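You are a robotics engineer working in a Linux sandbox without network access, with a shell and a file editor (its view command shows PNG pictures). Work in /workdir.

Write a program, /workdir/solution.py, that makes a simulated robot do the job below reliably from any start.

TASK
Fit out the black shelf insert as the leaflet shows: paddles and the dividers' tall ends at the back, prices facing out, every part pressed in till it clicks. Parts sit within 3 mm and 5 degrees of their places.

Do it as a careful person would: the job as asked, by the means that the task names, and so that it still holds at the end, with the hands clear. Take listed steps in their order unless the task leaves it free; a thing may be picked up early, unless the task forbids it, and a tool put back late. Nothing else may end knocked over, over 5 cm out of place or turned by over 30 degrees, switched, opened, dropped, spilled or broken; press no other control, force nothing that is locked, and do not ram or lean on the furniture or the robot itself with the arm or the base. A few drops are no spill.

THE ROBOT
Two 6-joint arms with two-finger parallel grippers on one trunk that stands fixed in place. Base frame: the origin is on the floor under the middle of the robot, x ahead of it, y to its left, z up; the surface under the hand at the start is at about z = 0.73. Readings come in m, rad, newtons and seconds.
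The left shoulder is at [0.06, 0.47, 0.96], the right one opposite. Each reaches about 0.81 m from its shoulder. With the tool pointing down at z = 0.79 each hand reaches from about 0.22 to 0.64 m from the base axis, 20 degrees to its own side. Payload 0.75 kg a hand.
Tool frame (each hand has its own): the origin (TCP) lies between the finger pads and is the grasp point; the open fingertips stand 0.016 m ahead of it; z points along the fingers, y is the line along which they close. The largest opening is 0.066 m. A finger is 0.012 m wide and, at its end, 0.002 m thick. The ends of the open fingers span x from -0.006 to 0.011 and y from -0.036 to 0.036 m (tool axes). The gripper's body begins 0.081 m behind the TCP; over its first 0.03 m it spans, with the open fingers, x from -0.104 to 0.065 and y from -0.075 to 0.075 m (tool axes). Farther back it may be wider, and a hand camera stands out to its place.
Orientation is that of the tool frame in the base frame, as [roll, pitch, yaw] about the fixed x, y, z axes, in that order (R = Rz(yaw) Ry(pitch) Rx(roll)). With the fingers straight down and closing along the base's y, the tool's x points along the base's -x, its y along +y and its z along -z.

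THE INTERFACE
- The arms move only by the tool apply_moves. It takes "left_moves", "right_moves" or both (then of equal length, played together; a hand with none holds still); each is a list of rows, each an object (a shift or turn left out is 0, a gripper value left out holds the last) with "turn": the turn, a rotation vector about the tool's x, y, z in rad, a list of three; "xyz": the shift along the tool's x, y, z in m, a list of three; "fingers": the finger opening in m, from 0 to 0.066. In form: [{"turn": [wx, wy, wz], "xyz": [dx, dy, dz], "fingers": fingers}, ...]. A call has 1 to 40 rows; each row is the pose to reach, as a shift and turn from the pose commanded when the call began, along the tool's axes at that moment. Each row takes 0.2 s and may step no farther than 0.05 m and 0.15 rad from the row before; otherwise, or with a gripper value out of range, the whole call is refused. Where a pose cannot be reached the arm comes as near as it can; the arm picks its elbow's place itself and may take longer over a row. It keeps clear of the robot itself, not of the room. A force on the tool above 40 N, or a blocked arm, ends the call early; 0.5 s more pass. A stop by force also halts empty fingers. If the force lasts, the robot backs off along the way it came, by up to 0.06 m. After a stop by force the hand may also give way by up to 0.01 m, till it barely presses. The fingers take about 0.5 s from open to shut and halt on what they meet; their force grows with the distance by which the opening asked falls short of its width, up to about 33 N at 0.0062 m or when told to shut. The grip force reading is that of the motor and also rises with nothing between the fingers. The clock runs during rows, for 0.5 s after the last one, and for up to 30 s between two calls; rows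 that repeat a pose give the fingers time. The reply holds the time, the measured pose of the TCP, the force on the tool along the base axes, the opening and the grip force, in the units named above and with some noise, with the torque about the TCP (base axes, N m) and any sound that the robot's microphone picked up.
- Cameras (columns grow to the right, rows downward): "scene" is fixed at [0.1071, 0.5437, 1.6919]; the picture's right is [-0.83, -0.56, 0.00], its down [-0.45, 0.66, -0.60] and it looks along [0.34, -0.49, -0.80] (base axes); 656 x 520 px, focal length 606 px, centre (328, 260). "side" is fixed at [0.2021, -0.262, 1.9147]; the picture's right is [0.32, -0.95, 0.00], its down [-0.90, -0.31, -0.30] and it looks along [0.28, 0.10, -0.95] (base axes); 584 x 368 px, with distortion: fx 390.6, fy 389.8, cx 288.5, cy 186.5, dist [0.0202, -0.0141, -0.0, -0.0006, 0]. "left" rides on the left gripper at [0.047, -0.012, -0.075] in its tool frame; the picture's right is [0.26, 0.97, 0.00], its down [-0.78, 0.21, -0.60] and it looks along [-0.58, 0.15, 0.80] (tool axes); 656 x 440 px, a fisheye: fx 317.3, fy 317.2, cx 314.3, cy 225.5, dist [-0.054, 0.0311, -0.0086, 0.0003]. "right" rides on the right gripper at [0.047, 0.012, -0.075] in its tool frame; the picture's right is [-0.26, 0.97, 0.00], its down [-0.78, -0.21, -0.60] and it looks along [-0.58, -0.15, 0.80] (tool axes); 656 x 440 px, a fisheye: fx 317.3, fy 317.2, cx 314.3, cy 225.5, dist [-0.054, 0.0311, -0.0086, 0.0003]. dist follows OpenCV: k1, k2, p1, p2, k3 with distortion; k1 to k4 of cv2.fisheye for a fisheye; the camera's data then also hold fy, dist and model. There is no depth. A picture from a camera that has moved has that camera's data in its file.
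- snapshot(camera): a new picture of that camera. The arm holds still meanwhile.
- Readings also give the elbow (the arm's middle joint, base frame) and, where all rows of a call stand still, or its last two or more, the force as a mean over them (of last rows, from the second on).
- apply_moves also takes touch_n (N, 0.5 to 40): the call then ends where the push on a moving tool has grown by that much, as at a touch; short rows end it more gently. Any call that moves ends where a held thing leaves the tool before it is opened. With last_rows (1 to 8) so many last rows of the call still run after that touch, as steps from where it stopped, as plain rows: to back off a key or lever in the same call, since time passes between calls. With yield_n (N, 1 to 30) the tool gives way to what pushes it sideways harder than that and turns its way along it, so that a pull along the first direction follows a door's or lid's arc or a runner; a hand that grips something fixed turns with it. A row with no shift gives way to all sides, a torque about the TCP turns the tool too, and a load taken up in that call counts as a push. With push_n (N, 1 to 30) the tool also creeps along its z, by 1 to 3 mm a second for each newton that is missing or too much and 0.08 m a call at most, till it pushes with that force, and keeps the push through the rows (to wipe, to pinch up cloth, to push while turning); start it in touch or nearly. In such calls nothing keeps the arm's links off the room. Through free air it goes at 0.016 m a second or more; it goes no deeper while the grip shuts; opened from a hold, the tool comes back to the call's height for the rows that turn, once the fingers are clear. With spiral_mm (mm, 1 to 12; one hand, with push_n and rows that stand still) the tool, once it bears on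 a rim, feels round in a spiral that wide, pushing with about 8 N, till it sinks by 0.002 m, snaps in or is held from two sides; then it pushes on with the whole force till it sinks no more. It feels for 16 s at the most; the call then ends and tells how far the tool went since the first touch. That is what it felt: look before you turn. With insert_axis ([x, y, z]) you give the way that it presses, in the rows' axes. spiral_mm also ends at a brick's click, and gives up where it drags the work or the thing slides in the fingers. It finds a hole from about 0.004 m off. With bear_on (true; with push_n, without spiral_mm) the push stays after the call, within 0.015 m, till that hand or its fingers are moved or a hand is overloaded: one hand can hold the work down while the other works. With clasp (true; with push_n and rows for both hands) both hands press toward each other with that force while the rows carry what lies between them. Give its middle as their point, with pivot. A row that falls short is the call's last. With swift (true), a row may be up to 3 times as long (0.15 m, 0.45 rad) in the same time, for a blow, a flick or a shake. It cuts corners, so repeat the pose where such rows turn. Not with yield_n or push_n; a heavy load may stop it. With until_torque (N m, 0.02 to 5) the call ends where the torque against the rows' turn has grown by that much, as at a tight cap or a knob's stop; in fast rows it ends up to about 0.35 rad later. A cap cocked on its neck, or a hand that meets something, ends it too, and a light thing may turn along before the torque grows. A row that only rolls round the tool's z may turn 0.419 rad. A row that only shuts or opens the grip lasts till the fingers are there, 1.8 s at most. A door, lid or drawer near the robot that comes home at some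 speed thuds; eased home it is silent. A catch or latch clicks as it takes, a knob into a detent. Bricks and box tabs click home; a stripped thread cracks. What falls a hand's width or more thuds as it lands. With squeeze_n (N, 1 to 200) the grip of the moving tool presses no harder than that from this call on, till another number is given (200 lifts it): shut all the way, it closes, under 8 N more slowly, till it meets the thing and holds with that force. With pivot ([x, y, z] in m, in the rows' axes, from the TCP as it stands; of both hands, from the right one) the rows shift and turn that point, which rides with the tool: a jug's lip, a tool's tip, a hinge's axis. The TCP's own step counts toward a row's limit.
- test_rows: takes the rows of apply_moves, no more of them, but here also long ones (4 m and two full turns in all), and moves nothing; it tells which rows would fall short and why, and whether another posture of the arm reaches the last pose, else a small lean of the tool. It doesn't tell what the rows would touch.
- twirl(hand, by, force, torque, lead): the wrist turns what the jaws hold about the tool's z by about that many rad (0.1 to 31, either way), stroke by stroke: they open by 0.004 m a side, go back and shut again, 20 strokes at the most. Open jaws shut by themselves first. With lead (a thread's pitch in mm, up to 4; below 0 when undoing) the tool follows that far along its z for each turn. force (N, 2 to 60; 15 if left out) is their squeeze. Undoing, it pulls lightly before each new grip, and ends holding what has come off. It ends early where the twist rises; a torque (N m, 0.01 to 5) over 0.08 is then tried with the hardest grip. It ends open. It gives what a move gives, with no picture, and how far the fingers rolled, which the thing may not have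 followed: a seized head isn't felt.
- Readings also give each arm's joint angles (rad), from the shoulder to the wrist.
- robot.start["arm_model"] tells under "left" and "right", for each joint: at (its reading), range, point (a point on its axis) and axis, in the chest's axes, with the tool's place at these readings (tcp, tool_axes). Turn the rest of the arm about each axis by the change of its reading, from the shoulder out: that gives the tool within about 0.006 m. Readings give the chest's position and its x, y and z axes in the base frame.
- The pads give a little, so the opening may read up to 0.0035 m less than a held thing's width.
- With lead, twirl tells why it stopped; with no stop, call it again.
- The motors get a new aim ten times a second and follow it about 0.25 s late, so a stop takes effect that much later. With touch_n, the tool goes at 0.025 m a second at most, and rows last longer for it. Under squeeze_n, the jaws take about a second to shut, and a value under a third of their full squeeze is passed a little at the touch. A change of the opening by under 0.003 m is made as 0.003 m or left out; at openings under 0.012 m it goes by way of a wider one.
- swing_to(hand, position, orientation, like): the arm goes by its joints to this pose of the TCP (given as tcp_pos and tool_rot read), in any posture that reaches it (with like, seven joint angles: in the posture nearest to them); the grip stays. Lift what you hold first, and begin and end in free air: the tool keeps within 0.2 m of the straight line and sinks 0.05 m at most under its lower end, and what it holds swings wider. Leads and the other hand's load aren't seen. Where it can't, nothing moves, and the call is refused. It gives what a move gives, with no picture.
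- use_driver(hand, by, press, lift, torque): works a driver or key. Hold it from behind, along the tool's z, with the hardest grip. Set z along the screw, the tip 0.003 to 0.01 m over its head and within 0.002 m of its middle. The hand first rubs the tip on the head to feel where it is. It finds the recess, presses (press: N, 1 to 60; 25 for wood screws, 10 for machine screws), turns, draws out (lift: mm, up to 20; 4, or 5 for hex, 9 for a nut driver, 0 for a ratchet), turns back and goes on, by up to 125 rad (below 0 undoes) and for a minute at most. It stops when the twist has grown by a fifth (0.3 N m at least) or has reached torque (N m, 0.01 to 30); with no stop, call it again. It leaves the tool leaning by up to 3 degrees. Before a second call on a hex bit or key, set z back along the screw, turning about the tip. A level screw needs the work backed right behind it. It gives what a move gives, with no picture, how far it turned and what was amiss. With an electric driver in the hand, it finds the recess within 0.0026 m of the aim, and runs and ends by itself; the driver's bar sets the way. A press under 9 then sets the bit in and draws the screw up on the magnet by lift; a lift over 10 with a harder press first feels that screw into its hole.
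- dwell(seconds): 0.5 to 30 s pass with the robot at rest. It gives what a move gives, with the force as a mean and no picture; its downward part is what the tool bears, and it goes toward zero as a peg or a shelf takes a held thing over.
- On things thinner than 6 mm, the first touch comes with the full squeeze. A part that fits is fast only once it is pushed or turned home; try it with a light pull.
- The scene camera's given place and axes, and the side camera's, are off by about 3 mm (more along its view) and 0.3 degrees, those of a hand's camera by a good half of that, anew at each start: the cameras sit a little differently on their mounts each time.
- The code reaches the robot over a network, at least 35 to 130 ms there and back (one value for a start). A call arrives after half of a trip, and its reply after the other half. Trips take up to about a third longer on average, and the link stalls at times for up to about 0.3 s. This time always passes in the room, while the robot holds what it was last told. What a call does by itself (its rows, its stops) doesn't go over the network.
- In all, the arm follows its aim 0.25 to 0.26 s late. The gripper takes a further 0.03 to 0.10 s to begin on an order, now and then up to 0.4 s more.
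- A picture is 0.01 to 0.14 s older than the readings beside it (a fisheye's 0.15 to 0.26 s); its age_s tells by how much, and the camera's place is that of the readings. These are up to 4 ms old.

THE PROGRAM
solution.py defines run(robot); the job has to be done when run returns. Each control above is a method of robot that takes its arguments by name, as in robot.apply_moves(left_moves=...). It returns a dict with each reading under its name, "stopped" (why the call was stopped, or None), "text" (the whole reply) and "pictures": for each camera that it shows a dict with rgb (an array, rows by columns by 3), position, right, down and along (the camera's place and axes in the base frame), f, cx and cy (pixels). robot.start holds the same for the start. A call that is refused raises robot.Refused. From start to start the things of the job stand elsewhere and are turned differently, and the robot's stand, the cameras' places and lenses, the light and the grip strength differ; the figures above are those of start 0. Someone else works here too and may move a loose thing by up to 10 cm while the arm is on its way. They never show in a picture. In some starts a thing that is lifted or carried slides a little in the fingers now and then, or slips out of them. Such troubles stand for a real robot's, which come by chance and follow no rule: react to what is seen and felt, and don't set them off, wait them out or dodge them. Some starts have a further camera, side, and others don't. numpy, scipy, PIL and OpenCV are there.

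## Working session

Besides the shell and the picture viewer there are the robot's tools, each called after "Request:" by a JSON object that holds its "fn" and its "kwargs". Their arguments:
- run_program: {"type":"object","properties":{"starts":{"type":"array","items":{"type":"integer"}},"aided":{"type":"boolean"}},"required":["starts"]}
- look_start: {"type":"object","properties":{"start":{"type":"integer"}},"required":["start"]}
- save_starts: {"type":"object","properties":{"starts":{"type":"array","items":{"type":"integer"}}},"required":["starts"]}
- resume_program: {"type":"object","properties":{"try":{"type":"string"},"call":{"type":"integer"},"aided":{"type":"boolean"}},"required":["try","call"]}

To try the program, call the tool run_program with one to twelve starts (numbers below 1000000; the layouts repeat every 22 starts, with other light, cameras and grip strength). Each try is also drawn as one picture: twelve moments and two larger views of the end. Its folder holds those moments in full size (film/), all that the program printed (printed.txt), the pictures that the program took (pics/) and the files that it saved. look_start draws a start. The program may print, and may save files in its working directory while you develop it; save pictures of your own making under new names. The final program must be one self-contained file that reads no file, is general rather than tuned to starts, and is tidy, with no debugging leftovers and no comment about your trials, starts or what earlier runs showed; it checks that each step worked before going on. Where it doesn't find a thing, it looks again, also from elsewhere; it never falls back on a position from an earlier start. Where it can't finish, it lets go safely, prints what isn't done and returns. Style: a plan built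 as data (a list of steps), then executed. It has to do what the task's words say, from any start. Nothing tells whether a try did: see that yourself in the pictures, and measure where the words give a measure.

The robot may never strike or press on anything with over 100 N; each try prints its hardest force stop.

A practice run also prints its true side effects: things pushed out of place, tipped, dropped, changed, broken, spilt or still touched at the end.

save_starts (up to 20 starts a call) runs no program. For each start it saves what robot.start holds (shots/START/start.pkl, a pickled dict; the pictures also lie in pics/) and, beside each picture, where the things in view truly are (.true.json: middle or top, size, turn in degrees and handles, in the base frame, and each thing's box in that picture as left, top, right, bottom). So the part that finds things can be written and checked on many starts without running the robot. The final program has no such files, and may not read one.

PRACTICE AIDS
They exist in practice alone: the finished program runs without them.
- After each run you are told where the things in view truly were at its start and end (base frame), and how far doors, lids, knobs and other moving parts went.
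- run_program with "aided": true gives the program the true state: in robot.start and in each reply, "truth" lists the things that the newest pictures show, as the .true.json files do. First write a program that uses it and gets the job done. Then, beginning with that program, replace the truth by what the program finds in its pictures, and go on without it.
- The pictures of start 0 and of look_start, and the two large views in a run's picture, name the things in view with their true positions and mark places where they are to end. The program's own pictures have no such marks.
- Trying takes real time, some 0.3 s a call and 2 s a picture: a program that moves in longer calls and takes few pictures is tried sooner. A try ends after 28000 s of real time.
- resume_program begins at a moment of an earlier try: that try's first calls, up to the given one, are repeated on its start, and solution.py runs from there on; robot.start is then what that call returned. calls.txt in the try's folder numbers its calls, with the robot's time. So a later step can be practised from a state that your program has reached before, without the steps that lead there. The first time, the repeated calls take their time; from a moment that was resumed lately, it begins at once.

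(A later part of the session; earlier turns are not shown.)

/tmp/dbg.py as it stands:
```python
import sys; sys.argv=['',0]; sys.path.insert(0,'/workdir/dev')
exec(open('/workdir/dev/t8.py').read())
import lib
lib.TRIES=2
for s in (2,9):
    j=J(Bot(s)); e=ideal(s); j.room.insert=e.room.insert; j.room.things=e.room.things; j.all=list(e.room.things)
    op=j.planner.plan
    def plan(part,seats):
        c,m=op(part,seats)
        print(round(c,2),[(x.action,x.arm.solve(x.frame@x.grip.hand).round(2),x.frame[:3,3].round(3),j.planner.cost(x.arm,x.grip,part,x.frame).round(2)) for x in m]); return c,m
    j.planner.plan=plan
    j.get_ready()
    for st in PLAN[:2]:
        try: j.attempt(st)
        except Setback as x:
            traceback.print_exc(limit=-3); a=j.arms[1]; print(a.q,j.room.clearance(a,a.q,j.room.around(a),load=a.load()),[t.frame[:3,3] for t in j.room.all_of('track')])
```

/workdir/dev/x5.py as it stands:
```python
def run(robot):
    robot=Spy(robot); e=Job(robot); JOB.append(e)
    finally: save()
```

```bash
cd /workdir/dev; wc -l src/*.py; cat mk.py; cat dbg.py x5.py
```

```text
   160 src/a_core.py
   180 src/b_shapes.py
   176 src/c_arm.py
   266 src/d_vision.py
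   315 src/e_find.py
   158 src/f_room.py
   324 src/g_plan.py
   277 src/h_eyes.py
   158 src/i_hands.py
   169 src/j_fit.py
   150 src/k_job.py
  2333 total
import glob,sys,os
os.chdir('/workdir/dev')
parts=[open(f).read().strip('\n') for f in sorted(glob.glob('src/*.py'))]
src='\n\n\n'.join(parts)+'\n'
open('lib.py','w').write(src)
for f in sys.argv[1:]: src+='\n\n'+open(f).read()
open('/workdir/solution.py','w').write(src)
print(len(src.splitlines()),'lines')
import pickle,time,base64,re
np.set_printoptions(precision=3,suppress=True,linewidth=200)
def pack(v): return dict({k:x for k,x in v.__dict__.items() if k not in('image','fields','rgb','sight')},jpg=cv2.imencode('.png',v.rgb)[1],sightmm=cv2.imencode('.png',v.sight)[1])
def mm(x): return (np.asarray(x)*1e3).round(1)
class Log:
    n=0; f=None
    def __len__(s): return s.n
    def append(s,x):
        s.f=s.f or open('log.pkl','wb'); pickle.dump(x,s.f); s.f.flush(); s.n+=1
LOG=Log(); SPY=[]
import builtins
TRACE=[]
def print(*a,**k):
    if not TRACE: TRACE.append(open('trace.txt','w'))
    builtins.print(*a,**k,file=TRACE[0],flush=True)
    if LOUD or str(a[0]).startswith(('LEFT','Not done')): builtins.print(*a,**k)
LOUD=False
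class Spy:
    def __init__(s,r): s.r=r; s.start=r.start; s.Refused=r.Refused; s.n=0; s.loud=False; s.clock=0; SPY.append(s)
    def __getattr__(s,k):
        def f(**a):
            rep=getattr(s.r,k)(**a); s.n+=1; s.clock=rep.get('clock',s.clock)
            extra=[l for l in rep['text'].splitlines() if not re.match(r'(left_|right_|clock|chest|\w+ joints allow)',l)]
            if k!='snapshot' and (s.loud or rep.get('stopped') or 'sound' in rep['text']): print('   >',s.n,k,extra,[x for x in rep if not re.match('left|right|chest|clock|text|pictures|stopped|truth',x)])
            return rep
        return f
def show(arm,tag,want=None):
    print(tag,arm.name[0],'gap',mm(arm.gap),'F',arm.force,('pos',mm(arm.tool()[:3,3])) if want is None else 'err %s %s'%(mm(arm.tool()[:3,3]-want[:3,3]),mm(to_twist(inverse(want)@arm.tool())[:3])))
def trace(tag,*a):
    if tag=='guesses': return
    if tag=='confirm': return print(' ',tag,a[0],' '.join('%.2f/%.2f'%x for x in a[1]))
    if isinstance(a[0],Arm): show(a[0],' '+tag,*a[1:])
    elif isinstance(a[0],Thing):
        part,views,before,others,shares=a
        print('  #%d'%len(LOG),tag,part.kind,mm(to_twist(inverse(before)@part.frame)),shares.round(2))
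        LOG.append(dict(tag=tag,kind=part.kind,frame=part.frame,before=before,views=[pack(v) for v in views],others=[(t.kind,t.frame) for t in others if t is not part and t.kind in SHAPES],call=SPY[0].n))
    elif tag=='stock':
        print('  #%d'%len(LOG),tag,' '.join('%s%s(%.3f,%.3f,%.3f t%d)'%(t.colour or '',t.kind[:3],*t.middle,np.degrees(np.arccos(min(t.frame[2,2],1)))) for t in a[0][2:] if not t.seated))
        LOG.append(dict(tag=tag,things=[(t.kind,t.frame,t.colour,t.seated) for t in a[0]],views=[pack(v) for v in a[1]],call=SPY[0].n))
    elif tag in('plan','move'):
        if tag=='plan': a=[a[0],a[1],'%.1f'%a[2],''.join({'take':n[0].upper()+str(w),'put':'_','hold_out':'^','take_over':n[0].upper()+str(w),'fit':'.'}[m] for m,n,w in a[3]) or 'DRAG']
        print('==' if tag=='plan' else '-',*a,'call',SPY[0].n,'t',SPY[0].clock,'cpu %d'%time.process_time())
        if tag=='plan' and JOB: checkpoint()
    else: print(' ',tag,*[mm(x) for x in a])
JOB=[]; CHECK={}
def checkpoint():
    e=JOB[0]; T=e.room.things
    CHECK[SPY[0].n]=pickle.dumps(dict(things=[(t.kind,t.frame,t.colour,t.seated) for t in T],tags=e.tag_colours,
        arms=[dict({k:v for k,v in a.__dict__.items() if k not in('robot','lag','held')},lag=a.lag.__dict__,held=a.held and (T.index(a.held.part),tuple(a.held.grip),a.held.place)) for a in e.arms]))
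def save():
    if JOB: pickle.dump(dict(check=CHECK,lenses=[{k:v for k,v in l.__dict__.items() if k not in('image','fields')} for l in JOB[0].lenses.values()]),open('check.pkl','wb'))
def revive(e,run,call):
    C=pickle.load(open(f'/workdir/runs/{run}/check.pkl','rb')); d=pickle.loads(C['check'][call]); T=[]
    for k,f,c,s in d['things']: t=Thing(k,f); t.colour,t.seated=c,s; T.append(t)
    e.room.things=T; e.room.insert=T[0]; e.tag_colours=d['tags']
    for a,k,l in zip(e.arms,d['arms'],C['lenses']):
        a.lag.__dict__.update(k.pop('lag')); h=k.pop('held'); a.__dict__.update(k); a.held=h and Held(T[h[0]],Grip(*h[1]),h[2])
        v=View.__new__(View); v.__dict__.update(l); v.sight=v.sight if v.sight.dtype==np.uint16 else np.uint16(np.round(v.sight*1e3)); e.lenses[a]=v
def run(robot):
    robot=Spy(robot); e=Job(robot); JOB.append(e)
    finally: save()
```

```bash
cd /workdir/dev; cat src/a_core.py src/b_shapes.py src/c_arm.py
```

```text
"""Fits out the shelf insert with tracks, dividers, front stops and lane tags, as the leaflet shows.

The arms calibrate themselves on the insert, the parts are found by matching their edges in the
hand cameras' pictures, and a planner chooses the grips and regrips that bring each to its seat.
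Lengths are in m and angles in rad, except in the shape tables, which are in mm.
"""
import contextlib
import copy
import functools
import itertools
from collections import namedtuple

import cv2
import numpy as np
from scipy.linalg import block_diag
from scipy.ndimage import gaussian_filter, minimum_filter1d
from scipy.optimize import least_squares
from scipy.sparse.csgraph import dijkstra
from scipy.spatial import ConvexHull
from scipy.spatial.transform import Rotation

MM = 0.001
DEG = np.pi / 180
X, Y, Z = range(3)
UP = np.array([0.0, 0.0, 1.0])


class Setback(Exception):
    """A step did not work as planned; it may be tried again after a new look."""


class Lost(Setback):
    """A part is not where it was thought to be."""

    def __init__(self, part):
        super().__init__(f'the {part.kind} is not where it was')
        self.part = part


def trace(*what):
    pass


# ---------------------------------------------------------------- poses
# All of these also take stacks of poses.

def rot(axis, angle):
    angle = np.asarray(angle, float)
    i, j = (axis + 1) % 3, (axis + 2) % 3
    out = np.zeros(angle.shape + (3, 3))
    out[..., axis, axis] = 1
    out[..., i, i] = out[..., j, j] = np.cos(angle)
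    out[..., j, i] = np.sin(angle)
    out[..., i, j] = -np.sin(angle)
    return out


def pose(rotation=np.eye(3), position=(0, 0, 0)):
    rotation, position = np.asarray(rotation, float), np.asarray(position, float)
    out = np.zeros(np.broadcast_shapes(rotation.shape[:-2], position.shape[:-1]) + (4, 4))
    out[..., :3, :3], out[..., :3, 3], out[..., 3, 3] = rotation, position, 1
    return out


def shift(position):
    return pose(position=position)


def inverse(frame):
    back = np.swapaxes(frame[..., :3, :3], -1, -2)
    return pose(back, -(back @ frame[..., :3, 3:])[..., 0])


def moved(frame, points):
    points = np.asarray(points, float)
    origin = frame[..., :3, 3] if points.ndim == 1 else frame[..., None, :3, 3]
    return points @ np.swapaxes(frame[..., :3, :3], -1, -2) + origin


def from_twist(twist):
    """The pose for a rotation vector followed by a shift."""
    twist = np.asarray(twist, float)
    return pose(Rotation.from_rotvec(twist[..., :3]).as_matrix(), twist[..., 3:])


def to_twist(frame):
    return np.concatenate([Rotation.from_matrix(frame[..., :3, :3]).as_rotvec(), frame[..., :3, 3]], -1)


def length(vectors):
    return np.linalg.norm(vectors, axis=-1)


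def unit(vectors):
    return vectors / (length(vectors)[..., None] + 1e-12)


def apart(first, second):
    """The distance and the angle between two poses."""
    twist = to_twist(inverse(first) @ second)
    return length(twist[..., 3:]), length(twist[..., :3])


# ---------------------------------------------------------------- kinematics
# Joints: waist, shoulder, elbow, forearm roll, wrist bend, tool roll. The wrist is only ever bent
# one way, so that each pose has one posture and no path crosses the wrist's singularity.

UPPER_ARM, FOREARM, HAND_LENGTH, ELBOW_SET = 0.30594, 0.3, 0.1997, 0.1974
JOINT_LOW = np.array([-1.9, -1.2, 0.52, -2.9, 0.2, -2.9])
JOINT_HIGH = np.array([1.9, 1.19, 2.9, 2.9, 2.08, 2.9])


def links(q):
    """Frames of upper arm, forearm and tool, seen from the shoulder; z runs along each."""
    q = np.asarray(q, float)
    waist = rot(Z, q[..., 0])
    upper = waist @ rot(Y, q[..., 1] + ELBOW_SET)
    fore = waist @ rot(Y, q[..., 1] + q[..., 2]) @ rot(Z, q[..., 3])
    tool = fore @ rot(Y, q[..., 4]) @ rot(Z, q[..., 5])
    elbow = UPPER_ARM * upper[..., Z]
    return pose(upper), pose(fore, elbow), pose(tool, elbow + FOREARM * fore[..., Z] + HAND_LENGTH * tool[..., Z])


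def posture(tool):
    """The joint angles for a tool pose seen from the shoulder; NaN where it is out of reach."""
    wrist = tool[..., :3, 3] - HAND_LENGTH * tool[..., :3, Z]
    with np.errstate(invalid='ignore'):
        bend = np.arccos(((wrist ** 2).sum(-1) - UPPER_ARM ** 2 - FOREARM ** 2) / (2 * UPPER_ARM * FOREARM))
    waist = np.arctan2(wrist[..., Y], wrist[..., X])
    lean = (np.arctan2(length(wrist[..., :2]), wrist[..., Z])
            - np.arctan2(FOREARM * np.sin(bend), UPPER_ARM + FOREARM * np.cos(bend)))
    rest = rot(Y, -lean - bend) @ rot(Z, -waist) @ tool[..., :3, :3]
    return np.stack([waist, lean - ELBOW_SET, bend + ELBOW_SET, np.arctan2(rest[..., 1, 2], rest[..., 0, 2]),
                     np.arccos(np.clip(rest[..., 2, 2], -1, 1)), np.arctan2(rest[..., 2, 1], -rest[..., 2, 0])], -1)


def joint_room(q):
    """How far the nearest joint is from the end of its usable range; negative beyond it."""
    return np.nan_to_num(np.minimum(q - JOINT_LOW, JOINT_HIGH - q).min(-1), nan=-1.0)


def joint_lines(q):
    """The direction of each joint's axis and a point on it."""
    upper, fore, tool = links(q)
    wrist = moved(fore, [0, 0, FOREARM])
    axes = [UP, upper[:3, Y], upper[:3, Y], fore[:3, Z], fore[:3, Y], tool[:3, Z]]
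    return np.array(axes), np.array([np.zeros(3), np.zeros(3), fore[:3, 3], wrist, wrist, wrist])


def joint_torques(q, point, force):
    axes, points = joint_lines(q)
    return (axes * np.cross(point - points, force)).sum(1)


def weight_torques(q):
    upper, fore, tool = links(q)
    masses = [(0.8, moved(upper, [0, 0, 0.214]), 2), (0.73, moved(fore, [0, 0, 0.189]), 4),
              (0.71, moved(tool, [-0.02, 0, -0.104]), 6)]
    return sum(joint_torques(q, centre, -9.81 * mass * UP) * (np.arange(6) < carriers)
               for mass, centre, carriers in masses)
# ---------------------------------------------------------------- shapes

def box(xs, ys, zs):
    return np.array(list(itertools.product(xs, ys, zs)), float)


def prism(axis, ends, outline):
    return np.array([np.insert(np.array(corner, float), axis, end) for end in ends for corner in outline])


class Shape:
    """A union of convex solids, each given by its corners in mm; shades tell paints apart."""

    def __init__(self, solids, shades=None, step=3):
        self.solids = [np.asarray(solid, float) * MM for solid in solids]
        self.shades = np.zeros(len(solids)) if shades is None else np.array(shades)
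        faces = [np.unique(ConvexHull(solid).equations.round(7) + 0.0, axis=0) for solid in self.solids]
        most = max(map(len, faces))
        self.planes = np.array([face[np.minimum(np.arange(most), len(face) - 1)] for face in faces])
        self.corners = np.vstack(self.solids)
        self.low, self.high = self.corners.min(0), self.corners.max(0)
        self.middle = (self.low + self.high) / 2
        points, tangents = [], []
        for solid, face in zip(self.solids, faces):
            touching = np.abs(solid @ face[:, :3].T + face[:, 3]) < 1e-6
            for i, j in itertools.combinations(range(len(solid)), 2):
                if (touching[i] & touching[j]).sum() >= 2:
                    count = max(1, round(length(solid[j] - solid[i]) / (step * MM)))
                    points += list(solid[i] + np.outer((np.arange(count) + 0.5) / count, solid[j] - solid[i]))
                    tangents += [unit(solid[j] - solid[i])] * count
        outside = self.distance(np.array(points)) > -1e-5
        self.points, self.tangents = np.array(points)[outside], np.array(tangents)[outside]

    def distance(self, points, limit=1.0):
        """A lower bound of the points' distance from the shape; it is close where below the limit."""
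        flat = np.ascontiguousarray(points.reshape(-1, 3).T)
        out = np.maximum(self.low[:, None] - flat, flat - self.high[:, None]).max(0)
        near = np.nonzero(out < limit)[0]
        for some in np.array_split(near, len(near) // 2000 + 1):
            out[some] = np.maximum(out[some], (self.planes[..., :3] @ flat[:, some] + self.planes[..., 3:]).max(1).min(0))
        return out.reshape(points.shape[:-1])

    def cast(self, eye, rays):
        """Where rays first meet the shape: the range, the face's normal and its shade."""
        height = self.planes[..., :3] @ eye + self.planes[..., 3]
        slope = self.planes[..., :3] @ rays.T
        crossing = -height[..., None] / np.where(slope == 0, 1e-12, slope)
        entries = np.where(slope < 0, crossing, -np.inf)
        enter, leave = entries.max(1), np.where(slope >= 0, crossing, np.inf).min(1)
        enter = np.where((enter < leave) & (enter > 0), enter, 9.0)
        each, solid = np.arange(len(rays)), enter.argmin(0)
        return enter[solid, each], self.planes[solid, entries[solid, :, each].argmax(1), :3], self.shades[solid]

    def skin(self, step):
        """Points all over the surface, about this many mm apart."""
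        points = [self.corners]
        for solid in self.solids:
            for a, b, c in solid[ConvexHull(solid).simplices]:
                count = int(max(length(b - a), length(c - a), length(c - b)) / (0.5 * step * MM)) + 1
                i, j = np.triu_indices(count + 1)
                points.append(a + np.outer(i, b - a) / count + np.outer(j - i, c - a) / count)
        points = np.vstack(points)
        points = points[self.distance(points) > -1e-5]
        return points[np.unique(np.floor(points / (step * MM)), axis=0, return_index=True)[1]]

    def resting(self, down):
        """The pose, with its middle over the origin, in which it lies on the side that is nearest to down."""
        faces = ConvexHull(self.corners).equations
        face = faces[(faces[:, :3] @ down).argmax()]
        turn = Rotation.align_vectors([-UP], [face[:3]])[0].as_matrix()
        return pose(turn, np.r_[-(turn @ self.middle)[:2], -face[3]])


class Thing:
    """Something in the room. Its x points to its back, y to its left and z up from its underside."""

    def __init__(self, kind, frame, shape=None):
        self.kind, self.frame, self.shape = kind, frame, shape or SHAPES[kind]
        self.colour, self.seated = None, False

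    @property
    def middle(self):
        return moved(self.frame, self.shape.middle)

    @property
    def loose(self):
        return self.kind in PARTS and not self.seated

    def distance(self, points, limit=1.0):
        return self.shape.distance(moved(inverse(self.frame), points), limit)

    def cast(self, eye, rays):
        return self.shape.cast(moved(inverse(self.frame), eye), rays @ self.frame[:3, :3])


PARTS = ('track', 'divider', 'stop', 'tag')
LANES = (70, 0, -70)
DIVIDER_LINES = (105, 35, -35, -105)
STOP_ROW, TAG_ROW = -90.5, -121
INSERT_HEIGHT = 22
RACK_SLOTS, RACK_FLOOR = (88, 0, -88), 8
LEAFLET_LEAN = 30 * DEG
LEAFLET_LANES, LEAFLET_TAG_ROW = (-95, -127, -159), 25


def insert_shape():
    def ridge(middle, width, eaves, top, flat):
        return [(middle + side * half / 2, z) for side in (-1, 1) for half, z in ((width, 0), (width, eaves), (flat, top))]

    def wall(inner, side, width, flat):
        return [(inner, 0), (inner, 4), (inner + side * (width - flat), 7), (inner + side * width, 7), (inner + side * width, 0)]

    ribs = []
    for side in (-1, 1):
        ribs.append(prism(Y, (-125, 125), ridge(side * 78.5, 6, 5, 8, 2.3)))
        ribs.append(prism(X, (53, 77.5), ridge(side * 117.5, 4, 4.4, 7, 1.7)))
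        ribs.append(ribs[-1] * [-1, 1, 1])
        for lane in LANES:
            ribs.append(prism(X, (53, 77.5), ridge(lane + side * 22.5, 4, 4.4, 7, 1.7)))
            ribs.append(ribs[-1] * [-1, 1, 1])
            ribs.append(prism(X, (-99.5, -78.5), wall(lane + side * 20.5, side, 4, 2.3)))
            ribs.append(prism(X, (-128, -114), wall(lane + side * 29.5, side, 3, 1.5)))
            ribs.append(prism(Y, (lane - 29.5, lane + 29.5), wall(TAG_ROW + side * 4, side, 3, 1.5)))
    ribs += [prism(Y, (lane - 24.5, lane + 24.5), wall(-99.5, -1, 4, 2.3)) for lane in LANES]
    return Shape([box((-128.4, 80.5), (-125, 125), (-INSERT_HEIGHT, 0))] + ribs, [0.4] + [1.2] * len(ribs), step=5)


def leaflet_shape():
    def paint(layer, outline):
        return prism(X, (-0.05 * layer, 1), outline)

    def patch(layer, ys, zs):
        return paint(layer, list(itertools.product(ys, zs)))

    solids = [box((0, 3), (-210, 210), (0, 305)), patch(1, (-185, -70), (21, 117)),
              paint(1, [(193, 206), (168, 237), (107, 217), (105, 205), (132, 183)])]
    solids += [patch(2, (lane - 20.5, lane - 11.5), (46, 115)) for lane in LEAFLET_LANES + (-63,)]
    return Shape([solid @ rot(Y, LEAFLET_LEAN).T for solid in solids], [0, 1, 1] + [0] * 4, step=8)


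GUSSET = [(46, 1), (68.4, 1), (68.4, 26), (48, 45), (46, 45)]
SHAPES = {
    'insert': insert_shape(),
    'brackets': Shape([box((x - 12, x + 12), (-148, 148), (-INSERT_HEIGHT, -17)) for x in (-90, 50)]),
    'leaflet': leaflet_shape(),
    'rack': Shape([box((-22, 22), (-125, 125), (0, RACK_FLOOR))]
                  + [box((-8, 8), (slot - 33.5, slot + 33.5), (1, 18)) for slot in RACK_SLOTS], step=5),
    'track': Shape([box((-75, 75), (-20, 20), (0, 6)), box((41.5, 46.7), (-19, 19), (1, 57.4)),
                    prism(Y, (8, 10.6), GUSSET), prism(Y, (-10.6, -8), GUSSET)]),
    'divider': Shape([box((-75, 75), (-10, 10), (0, 4)),
                      prism(Y, (-2, 2), [(-75, 1), (75, 1), (75, 60), (-30, 60), (-75, 30)])]),
    'stop': Shape([box((-8.5, 8.5), (-20, 20), (0, 9)), box((-1.75, 1.75), (-29, 29), (8.4, 51.6))], step=2),
    'tag': Shape([box((-3.5, 3.5), (-29, 29), (0, 38))], step=2),
}

# The hand, in the tool's frame. A finger's sections are z, x from and to, and y from and to, counted from its pad.
FINGER_SECTIONS = [(16, -3.5, 10, 0, 2.5), (-20, -17, 17, 2, 19.5), (-42, -26, 25, 4, 26), (-55, -27, 28, 4, 27),
                   (-74, -22, 22, 4, 27)]
FINGER = np.vstack([box(section[1:3], section[3:], section[:1]) for section in FINGER_SECTIONS])
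FINGERTIP, PAD = np.array([[3.2, 0, 16], [3.2, 0, 10]]) * MM
PALM = [np.vstack([box((-22, 18), (-76, 76), (-110, -72)), box((-35, 28), (-30, 30), (-110, -72))]),
        box((-115, -58), (-24, 24), (-142, -88)), box((-60, -25), (-15, 15), (-140, -105)),
        box((25, 65), (-24, 24), (-96, -71)), box((-30, 30), (-30, 30), (-205, -110))]
LINKS = [Shape([box((-45, 30), (-35, 35), (0, 330))]), Shape([box((-32, 32), (-36, 36), (-20, 255))])]
FINGER_SKIN = Shape([FINGER]).skin(4)
FINGER_SKIN = np.vstack([FINGER_SKIN[FINGER_SKIN[:, Z] > -0.02], [p for p in Shape([FINGER]).skin(8) if p[Z] < -0.018]])
PALM_SKIN = Shape(PALM).skin(14)
LINK_SKINS = [link.skin(35) for link in LINKS]
HAND_MARGINS = np.r_[np.tile(np.interp(FINGER_SKIN[:, Z], [-0.05, 0.005], [4, 0.7]), 2), np.full(len(PALM_SKIN), 7)] * MM


def hand_skin(gap):
    finger = FINGER_SKIN + [0, gap / 2, 0]
    return np.vstack([finger, finger * [1, -1, 1], PALM_SKIN])


@functools.lru_cache(None)
def hand_shape(gap_mm):
    finger = FINGER + [0, gap_mm / 2, 0]
    return Shape([finger, finger * [1, -1, 1]] + PALM, step=50)
# ---------------------------------------------------------------- arm control

SHOULDER = np.array([0.06, 0.47, 0.96])
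OPEN = 0.066
STIFFNESS = np.array([60.0, 265.0, 400.0, 78.0, 110.0, 15.0])
RUN_IN = np.array([5, 8, 14, 20, 20, 20]) * 1e-3
FAST = 0.21

Held = namedtuple('Held', 'part grip place')  # the grip as planned, and the part's true place in the tool's frame


class Lag:
    """How far a joint rests from its aim, by sag and friction; it is learnt while the arm moves."""

    START = np.array([[0, 0, -2.5, 0], [0, 3.5, -7, -1.8], [0, 2.5, -5, -0.6],
                      [0, 13, -2.5, 0], [0, 8, -4, 0], [0, 0, -2, 0]]) * 1e-3
    DOUBT = np.array([[1, 0, 2, 0], [3, 1, 4, 0.8], [2, 1, 3, 1], [1, 5, 2, 2], [1, 8, 2, 2], [1, 10, 2, 2]]) * 1e-3
    SCATTER = 2e-3

    def __init__(self):
        self.weights = self.START.copy()
        self.spread = np.array([np.diag(doubt ** 2) for doubt in self.DOUBT])

    @staticmethod
    def terms(q, way):
        load = weight_torques(q)
        return np.stack([np.ones(6), load, way, way * np.abs(load)], 1)

    def __call__(self, q, way):
        return (self.weights * self.terms(q, way)).sum(1)

    def learn(self, q, way, seen, joints):
        terms, miss = self.terms(q, way), seen - self(q, way)
        for j in np.nonzero(joints)[0]:
            reach = self.spread[j] @ terms[j]
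            gain = reach / (terms[j] @ reach + self.SCATTER ** 2 + miss[j] ** 2 / 4)
            self.weights[j] += gain * miss[j]
            self.spread[j] -= np.outer(gain, reach)


class Arm:
    """One arm. Its postures q are true joint angles: the readings plus the calibrated offsets."""

    def __init__(self, robot, name):
        self.robot, self.name = robot, name
        self.side = 1 if name == 'left' else -1
        self.shoulder = shift(SHOULDER * [1, self.side, 1])
        self.base, self.offset = self.shoulder, np.zeros(6)
        self.camera = self.given_camera = None
        self.lag = Lag()
        self.held = None
        self.clicked = False
        self.take(robot.start)
        self.aim, self.astray = self.reading.copy(), False

    def take(self, reply):
        rotation = Rotation.from_euler('xyz', reply[self.name + '_tool_rot']).as_matrix()
        self.read_tool = pose(rotation, reply[self.name + '_tcp_pos'])
        self.reading = posture(inverse(self.shoulder) @ self.read_tool)
        self.gap = reply[self.name + '_finger_gap']
        self.force = np.array(reply[self.name + '_ft_force'])
        self.clicked |= any(sound in str(reply.get('heard')) for sound in ('snap', 'click'))
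        if self.held:
            self.held.part.frame = self.tool() @ self.held.place

    @property
    def q(self):
        return self.reading + self.offset

    def tool(self, q=None):
        return self.base @ links(self.q if q is None else q)[2]

    def solve(self, tool):
        return posture(inverse(self.base) @ tool)

    def skin(self, q, gap=None):
        """Points on the hand, then on the two links, in these postures."""
        upper, fore, tool = (self.base @ frame for frame in links(q))
        return np.concatenate([moved(tool, hand_skin(self.gap if gap is None else gap)),
                               moved(upper, LINK_SKINS[0]), moved(fore, LINK_SKINS[1])], -2)

    def grasps(self, width):
        """Whether the fingers have halted on something this wide."""
        return max(width - 0.004, 0.0008) < self.gap < width + 0.003

    def load(self):
        """Points on the held part, in the tool's frame."""
        return self.held and moved(self.held.place, self.held.part.shape.points[::2])

    def bodies(self, q=None, gap=None):
        frames = [self.base @ frame for frame in links(self.q if q is None else q)]
        shapes = LINKS + [hand_shape(round((self.gap if gap is None else gap) / MM))]
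        return [Thing('arm', frame, shape) for frame, shape in zip(frames, shapes)]

    def aim_for(self, q, way=np.zeros(6)):
        """The aim that brings the joints to q when they turn this way; with no way, that rests them there."""
        return q - self.offset - self.lag(q, way)

    def rows(self, aims, speeds):
        """Cuts a line through joint aims into rows, within what a row may step."""
        aims, speeds = np.array([self.aim] + list(aims)), np.array(speeds)
        tools = links(np.linspace(aims[:-1], aims[1:], 9))[2]
        distance, angle = (8 * step.reshape(8, -1).max(0)
                           for step in apart(tools[:-1].reshape(-1, 4, 4), tools[1:].reshape(-1, 4, 4)))
        angle = np.maximum(angle, np.abs(np.diff(aims, axis=0)).max(1))
        times = np.cumsum(np.r_[0, np.maximum(distance / (0.2 * speeds), angle / np.minimum(1.2 * speeds, 0.13)) + 1e-9])
        ticks = np.linspace(0, times[-1], int(times[-1]) + 2)[1:]
        return [np.array([np.interp(tick, times, joint) for joint in aims.T]) for tick in ticks]

    def play(self, rows, fingers=None):
        while rows:
            twists = to_twist(inverse(links(self.aim)[2]) @ links(np.array(rows[:40]))[2])
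            count = int(np.cumprod(length(twists[:, :3]) < 2.8).sum())
            moves = [{'turn': twist[:3].tolist(), 'xyz': twist[3:].tolist()} for twist in twists[:count]]
            if fingers is not None:
                moves[0]['fingers'] = float(fingers)
            self.follow(self.robot.apply_moves(**{self.name + '_moves': moves}), rows[count - 1])
            rows = rows[count:]

    def follow(self, reply, aim):
        """Takes in the reply to a move to this aim."""
        self.take(reply)
        if reply['stopped']:
            self.aim, self.astray = self.aim_for(self.q), True
            raise Setback(f'the {self.name} arm was stopped: {reply["stopped"]}')
        self.aim = aim

    def go(self, path, speed, free=True):
        """Follows a path of postures and rests at its end. Speed is one number or one for each leg."""
        here, aims, speeds, run = self.q, [], [], np.zeros(6)
        for q, pace in zip(path, np.broadcast_to(speed, len(path))):
            way = np.sign(q - here)
            aims += [self.aim_for(here, way), self.aim_for(q, way)]
            speeds += [FAST, pace]
            run, here = run * (np.sign(run) == way) + q - here, q
        rows = self.rows(aims, speeds)
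        rest = self.aim_for(here)
        self.play(rows + [rows[-1]] * 3 + [(rows[-1] + rest) / 2, rest])
        if free:
            self.lag.learn(here, way, self.reading - rows[-1], np.abs(run) > RUN_IN)

    def line(self, tool, start=None):
        """The postures along a straight move of the tool."""
        start = self.tool() if start is None else start
        twist = to_twist(inverse(start) @ tool)
        shares = np.linspace(0, 1, int(length(twist[3:]) / 0.012 + length(twist[:3]) / 0.1) + 2)[1:]
        return self.solve(start @ from_twist(np.outer(shares, twist)))

    def slide(self, tool, speed=0.05, free=True):
        path = self.line(tool)
        if joint_room(path).min() < -0.12:
            raise Setback(f'the {self.name} arm cannot reach that')
        self.go(path, speed, free)

    def swing(self, q):
        """Goes to a posture by the joints, which also makes the aim known again after a stop."""
        aim = self.aim_for(q)
        tool = self.shoulder @ links(aim)[2]
        like = np.insert(aim * np.where([1, 0, 0, 1, 0, 1], -self.side, 1), 2, 0)
        self.follow(self.robot.swing_to(hand=self.name, position=tool[:3, 3].tolist(), like=like.tolist(),
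                                        orientation=Rotation.from_matrix(tool[:3, :3]).as_euler('xyz').tolist()), aim)
        self.astray = False

    def grip(self, opening):
        self.play([self.aim] * 2, opening)

    def relax(self):
        """Stops pressing on whatever it touches."""
        self.play(self.rows([self.aim_for(self.q)], [0.1]))

    def press(self, force):
        """Pushes straight down at the fingertips with about this force."""
        q = self.q
        torques = joint_torques(q, moved(links(q)[2], PAD), -force * UP)
        pushed = self.aim_for(q, np.sign(torques) * [0, 1, 1, 0, 0, 0]) + torques / STIFFNESS
        self.play(self.rows([pushed], [0.025]) + [pushed] * 2)
```

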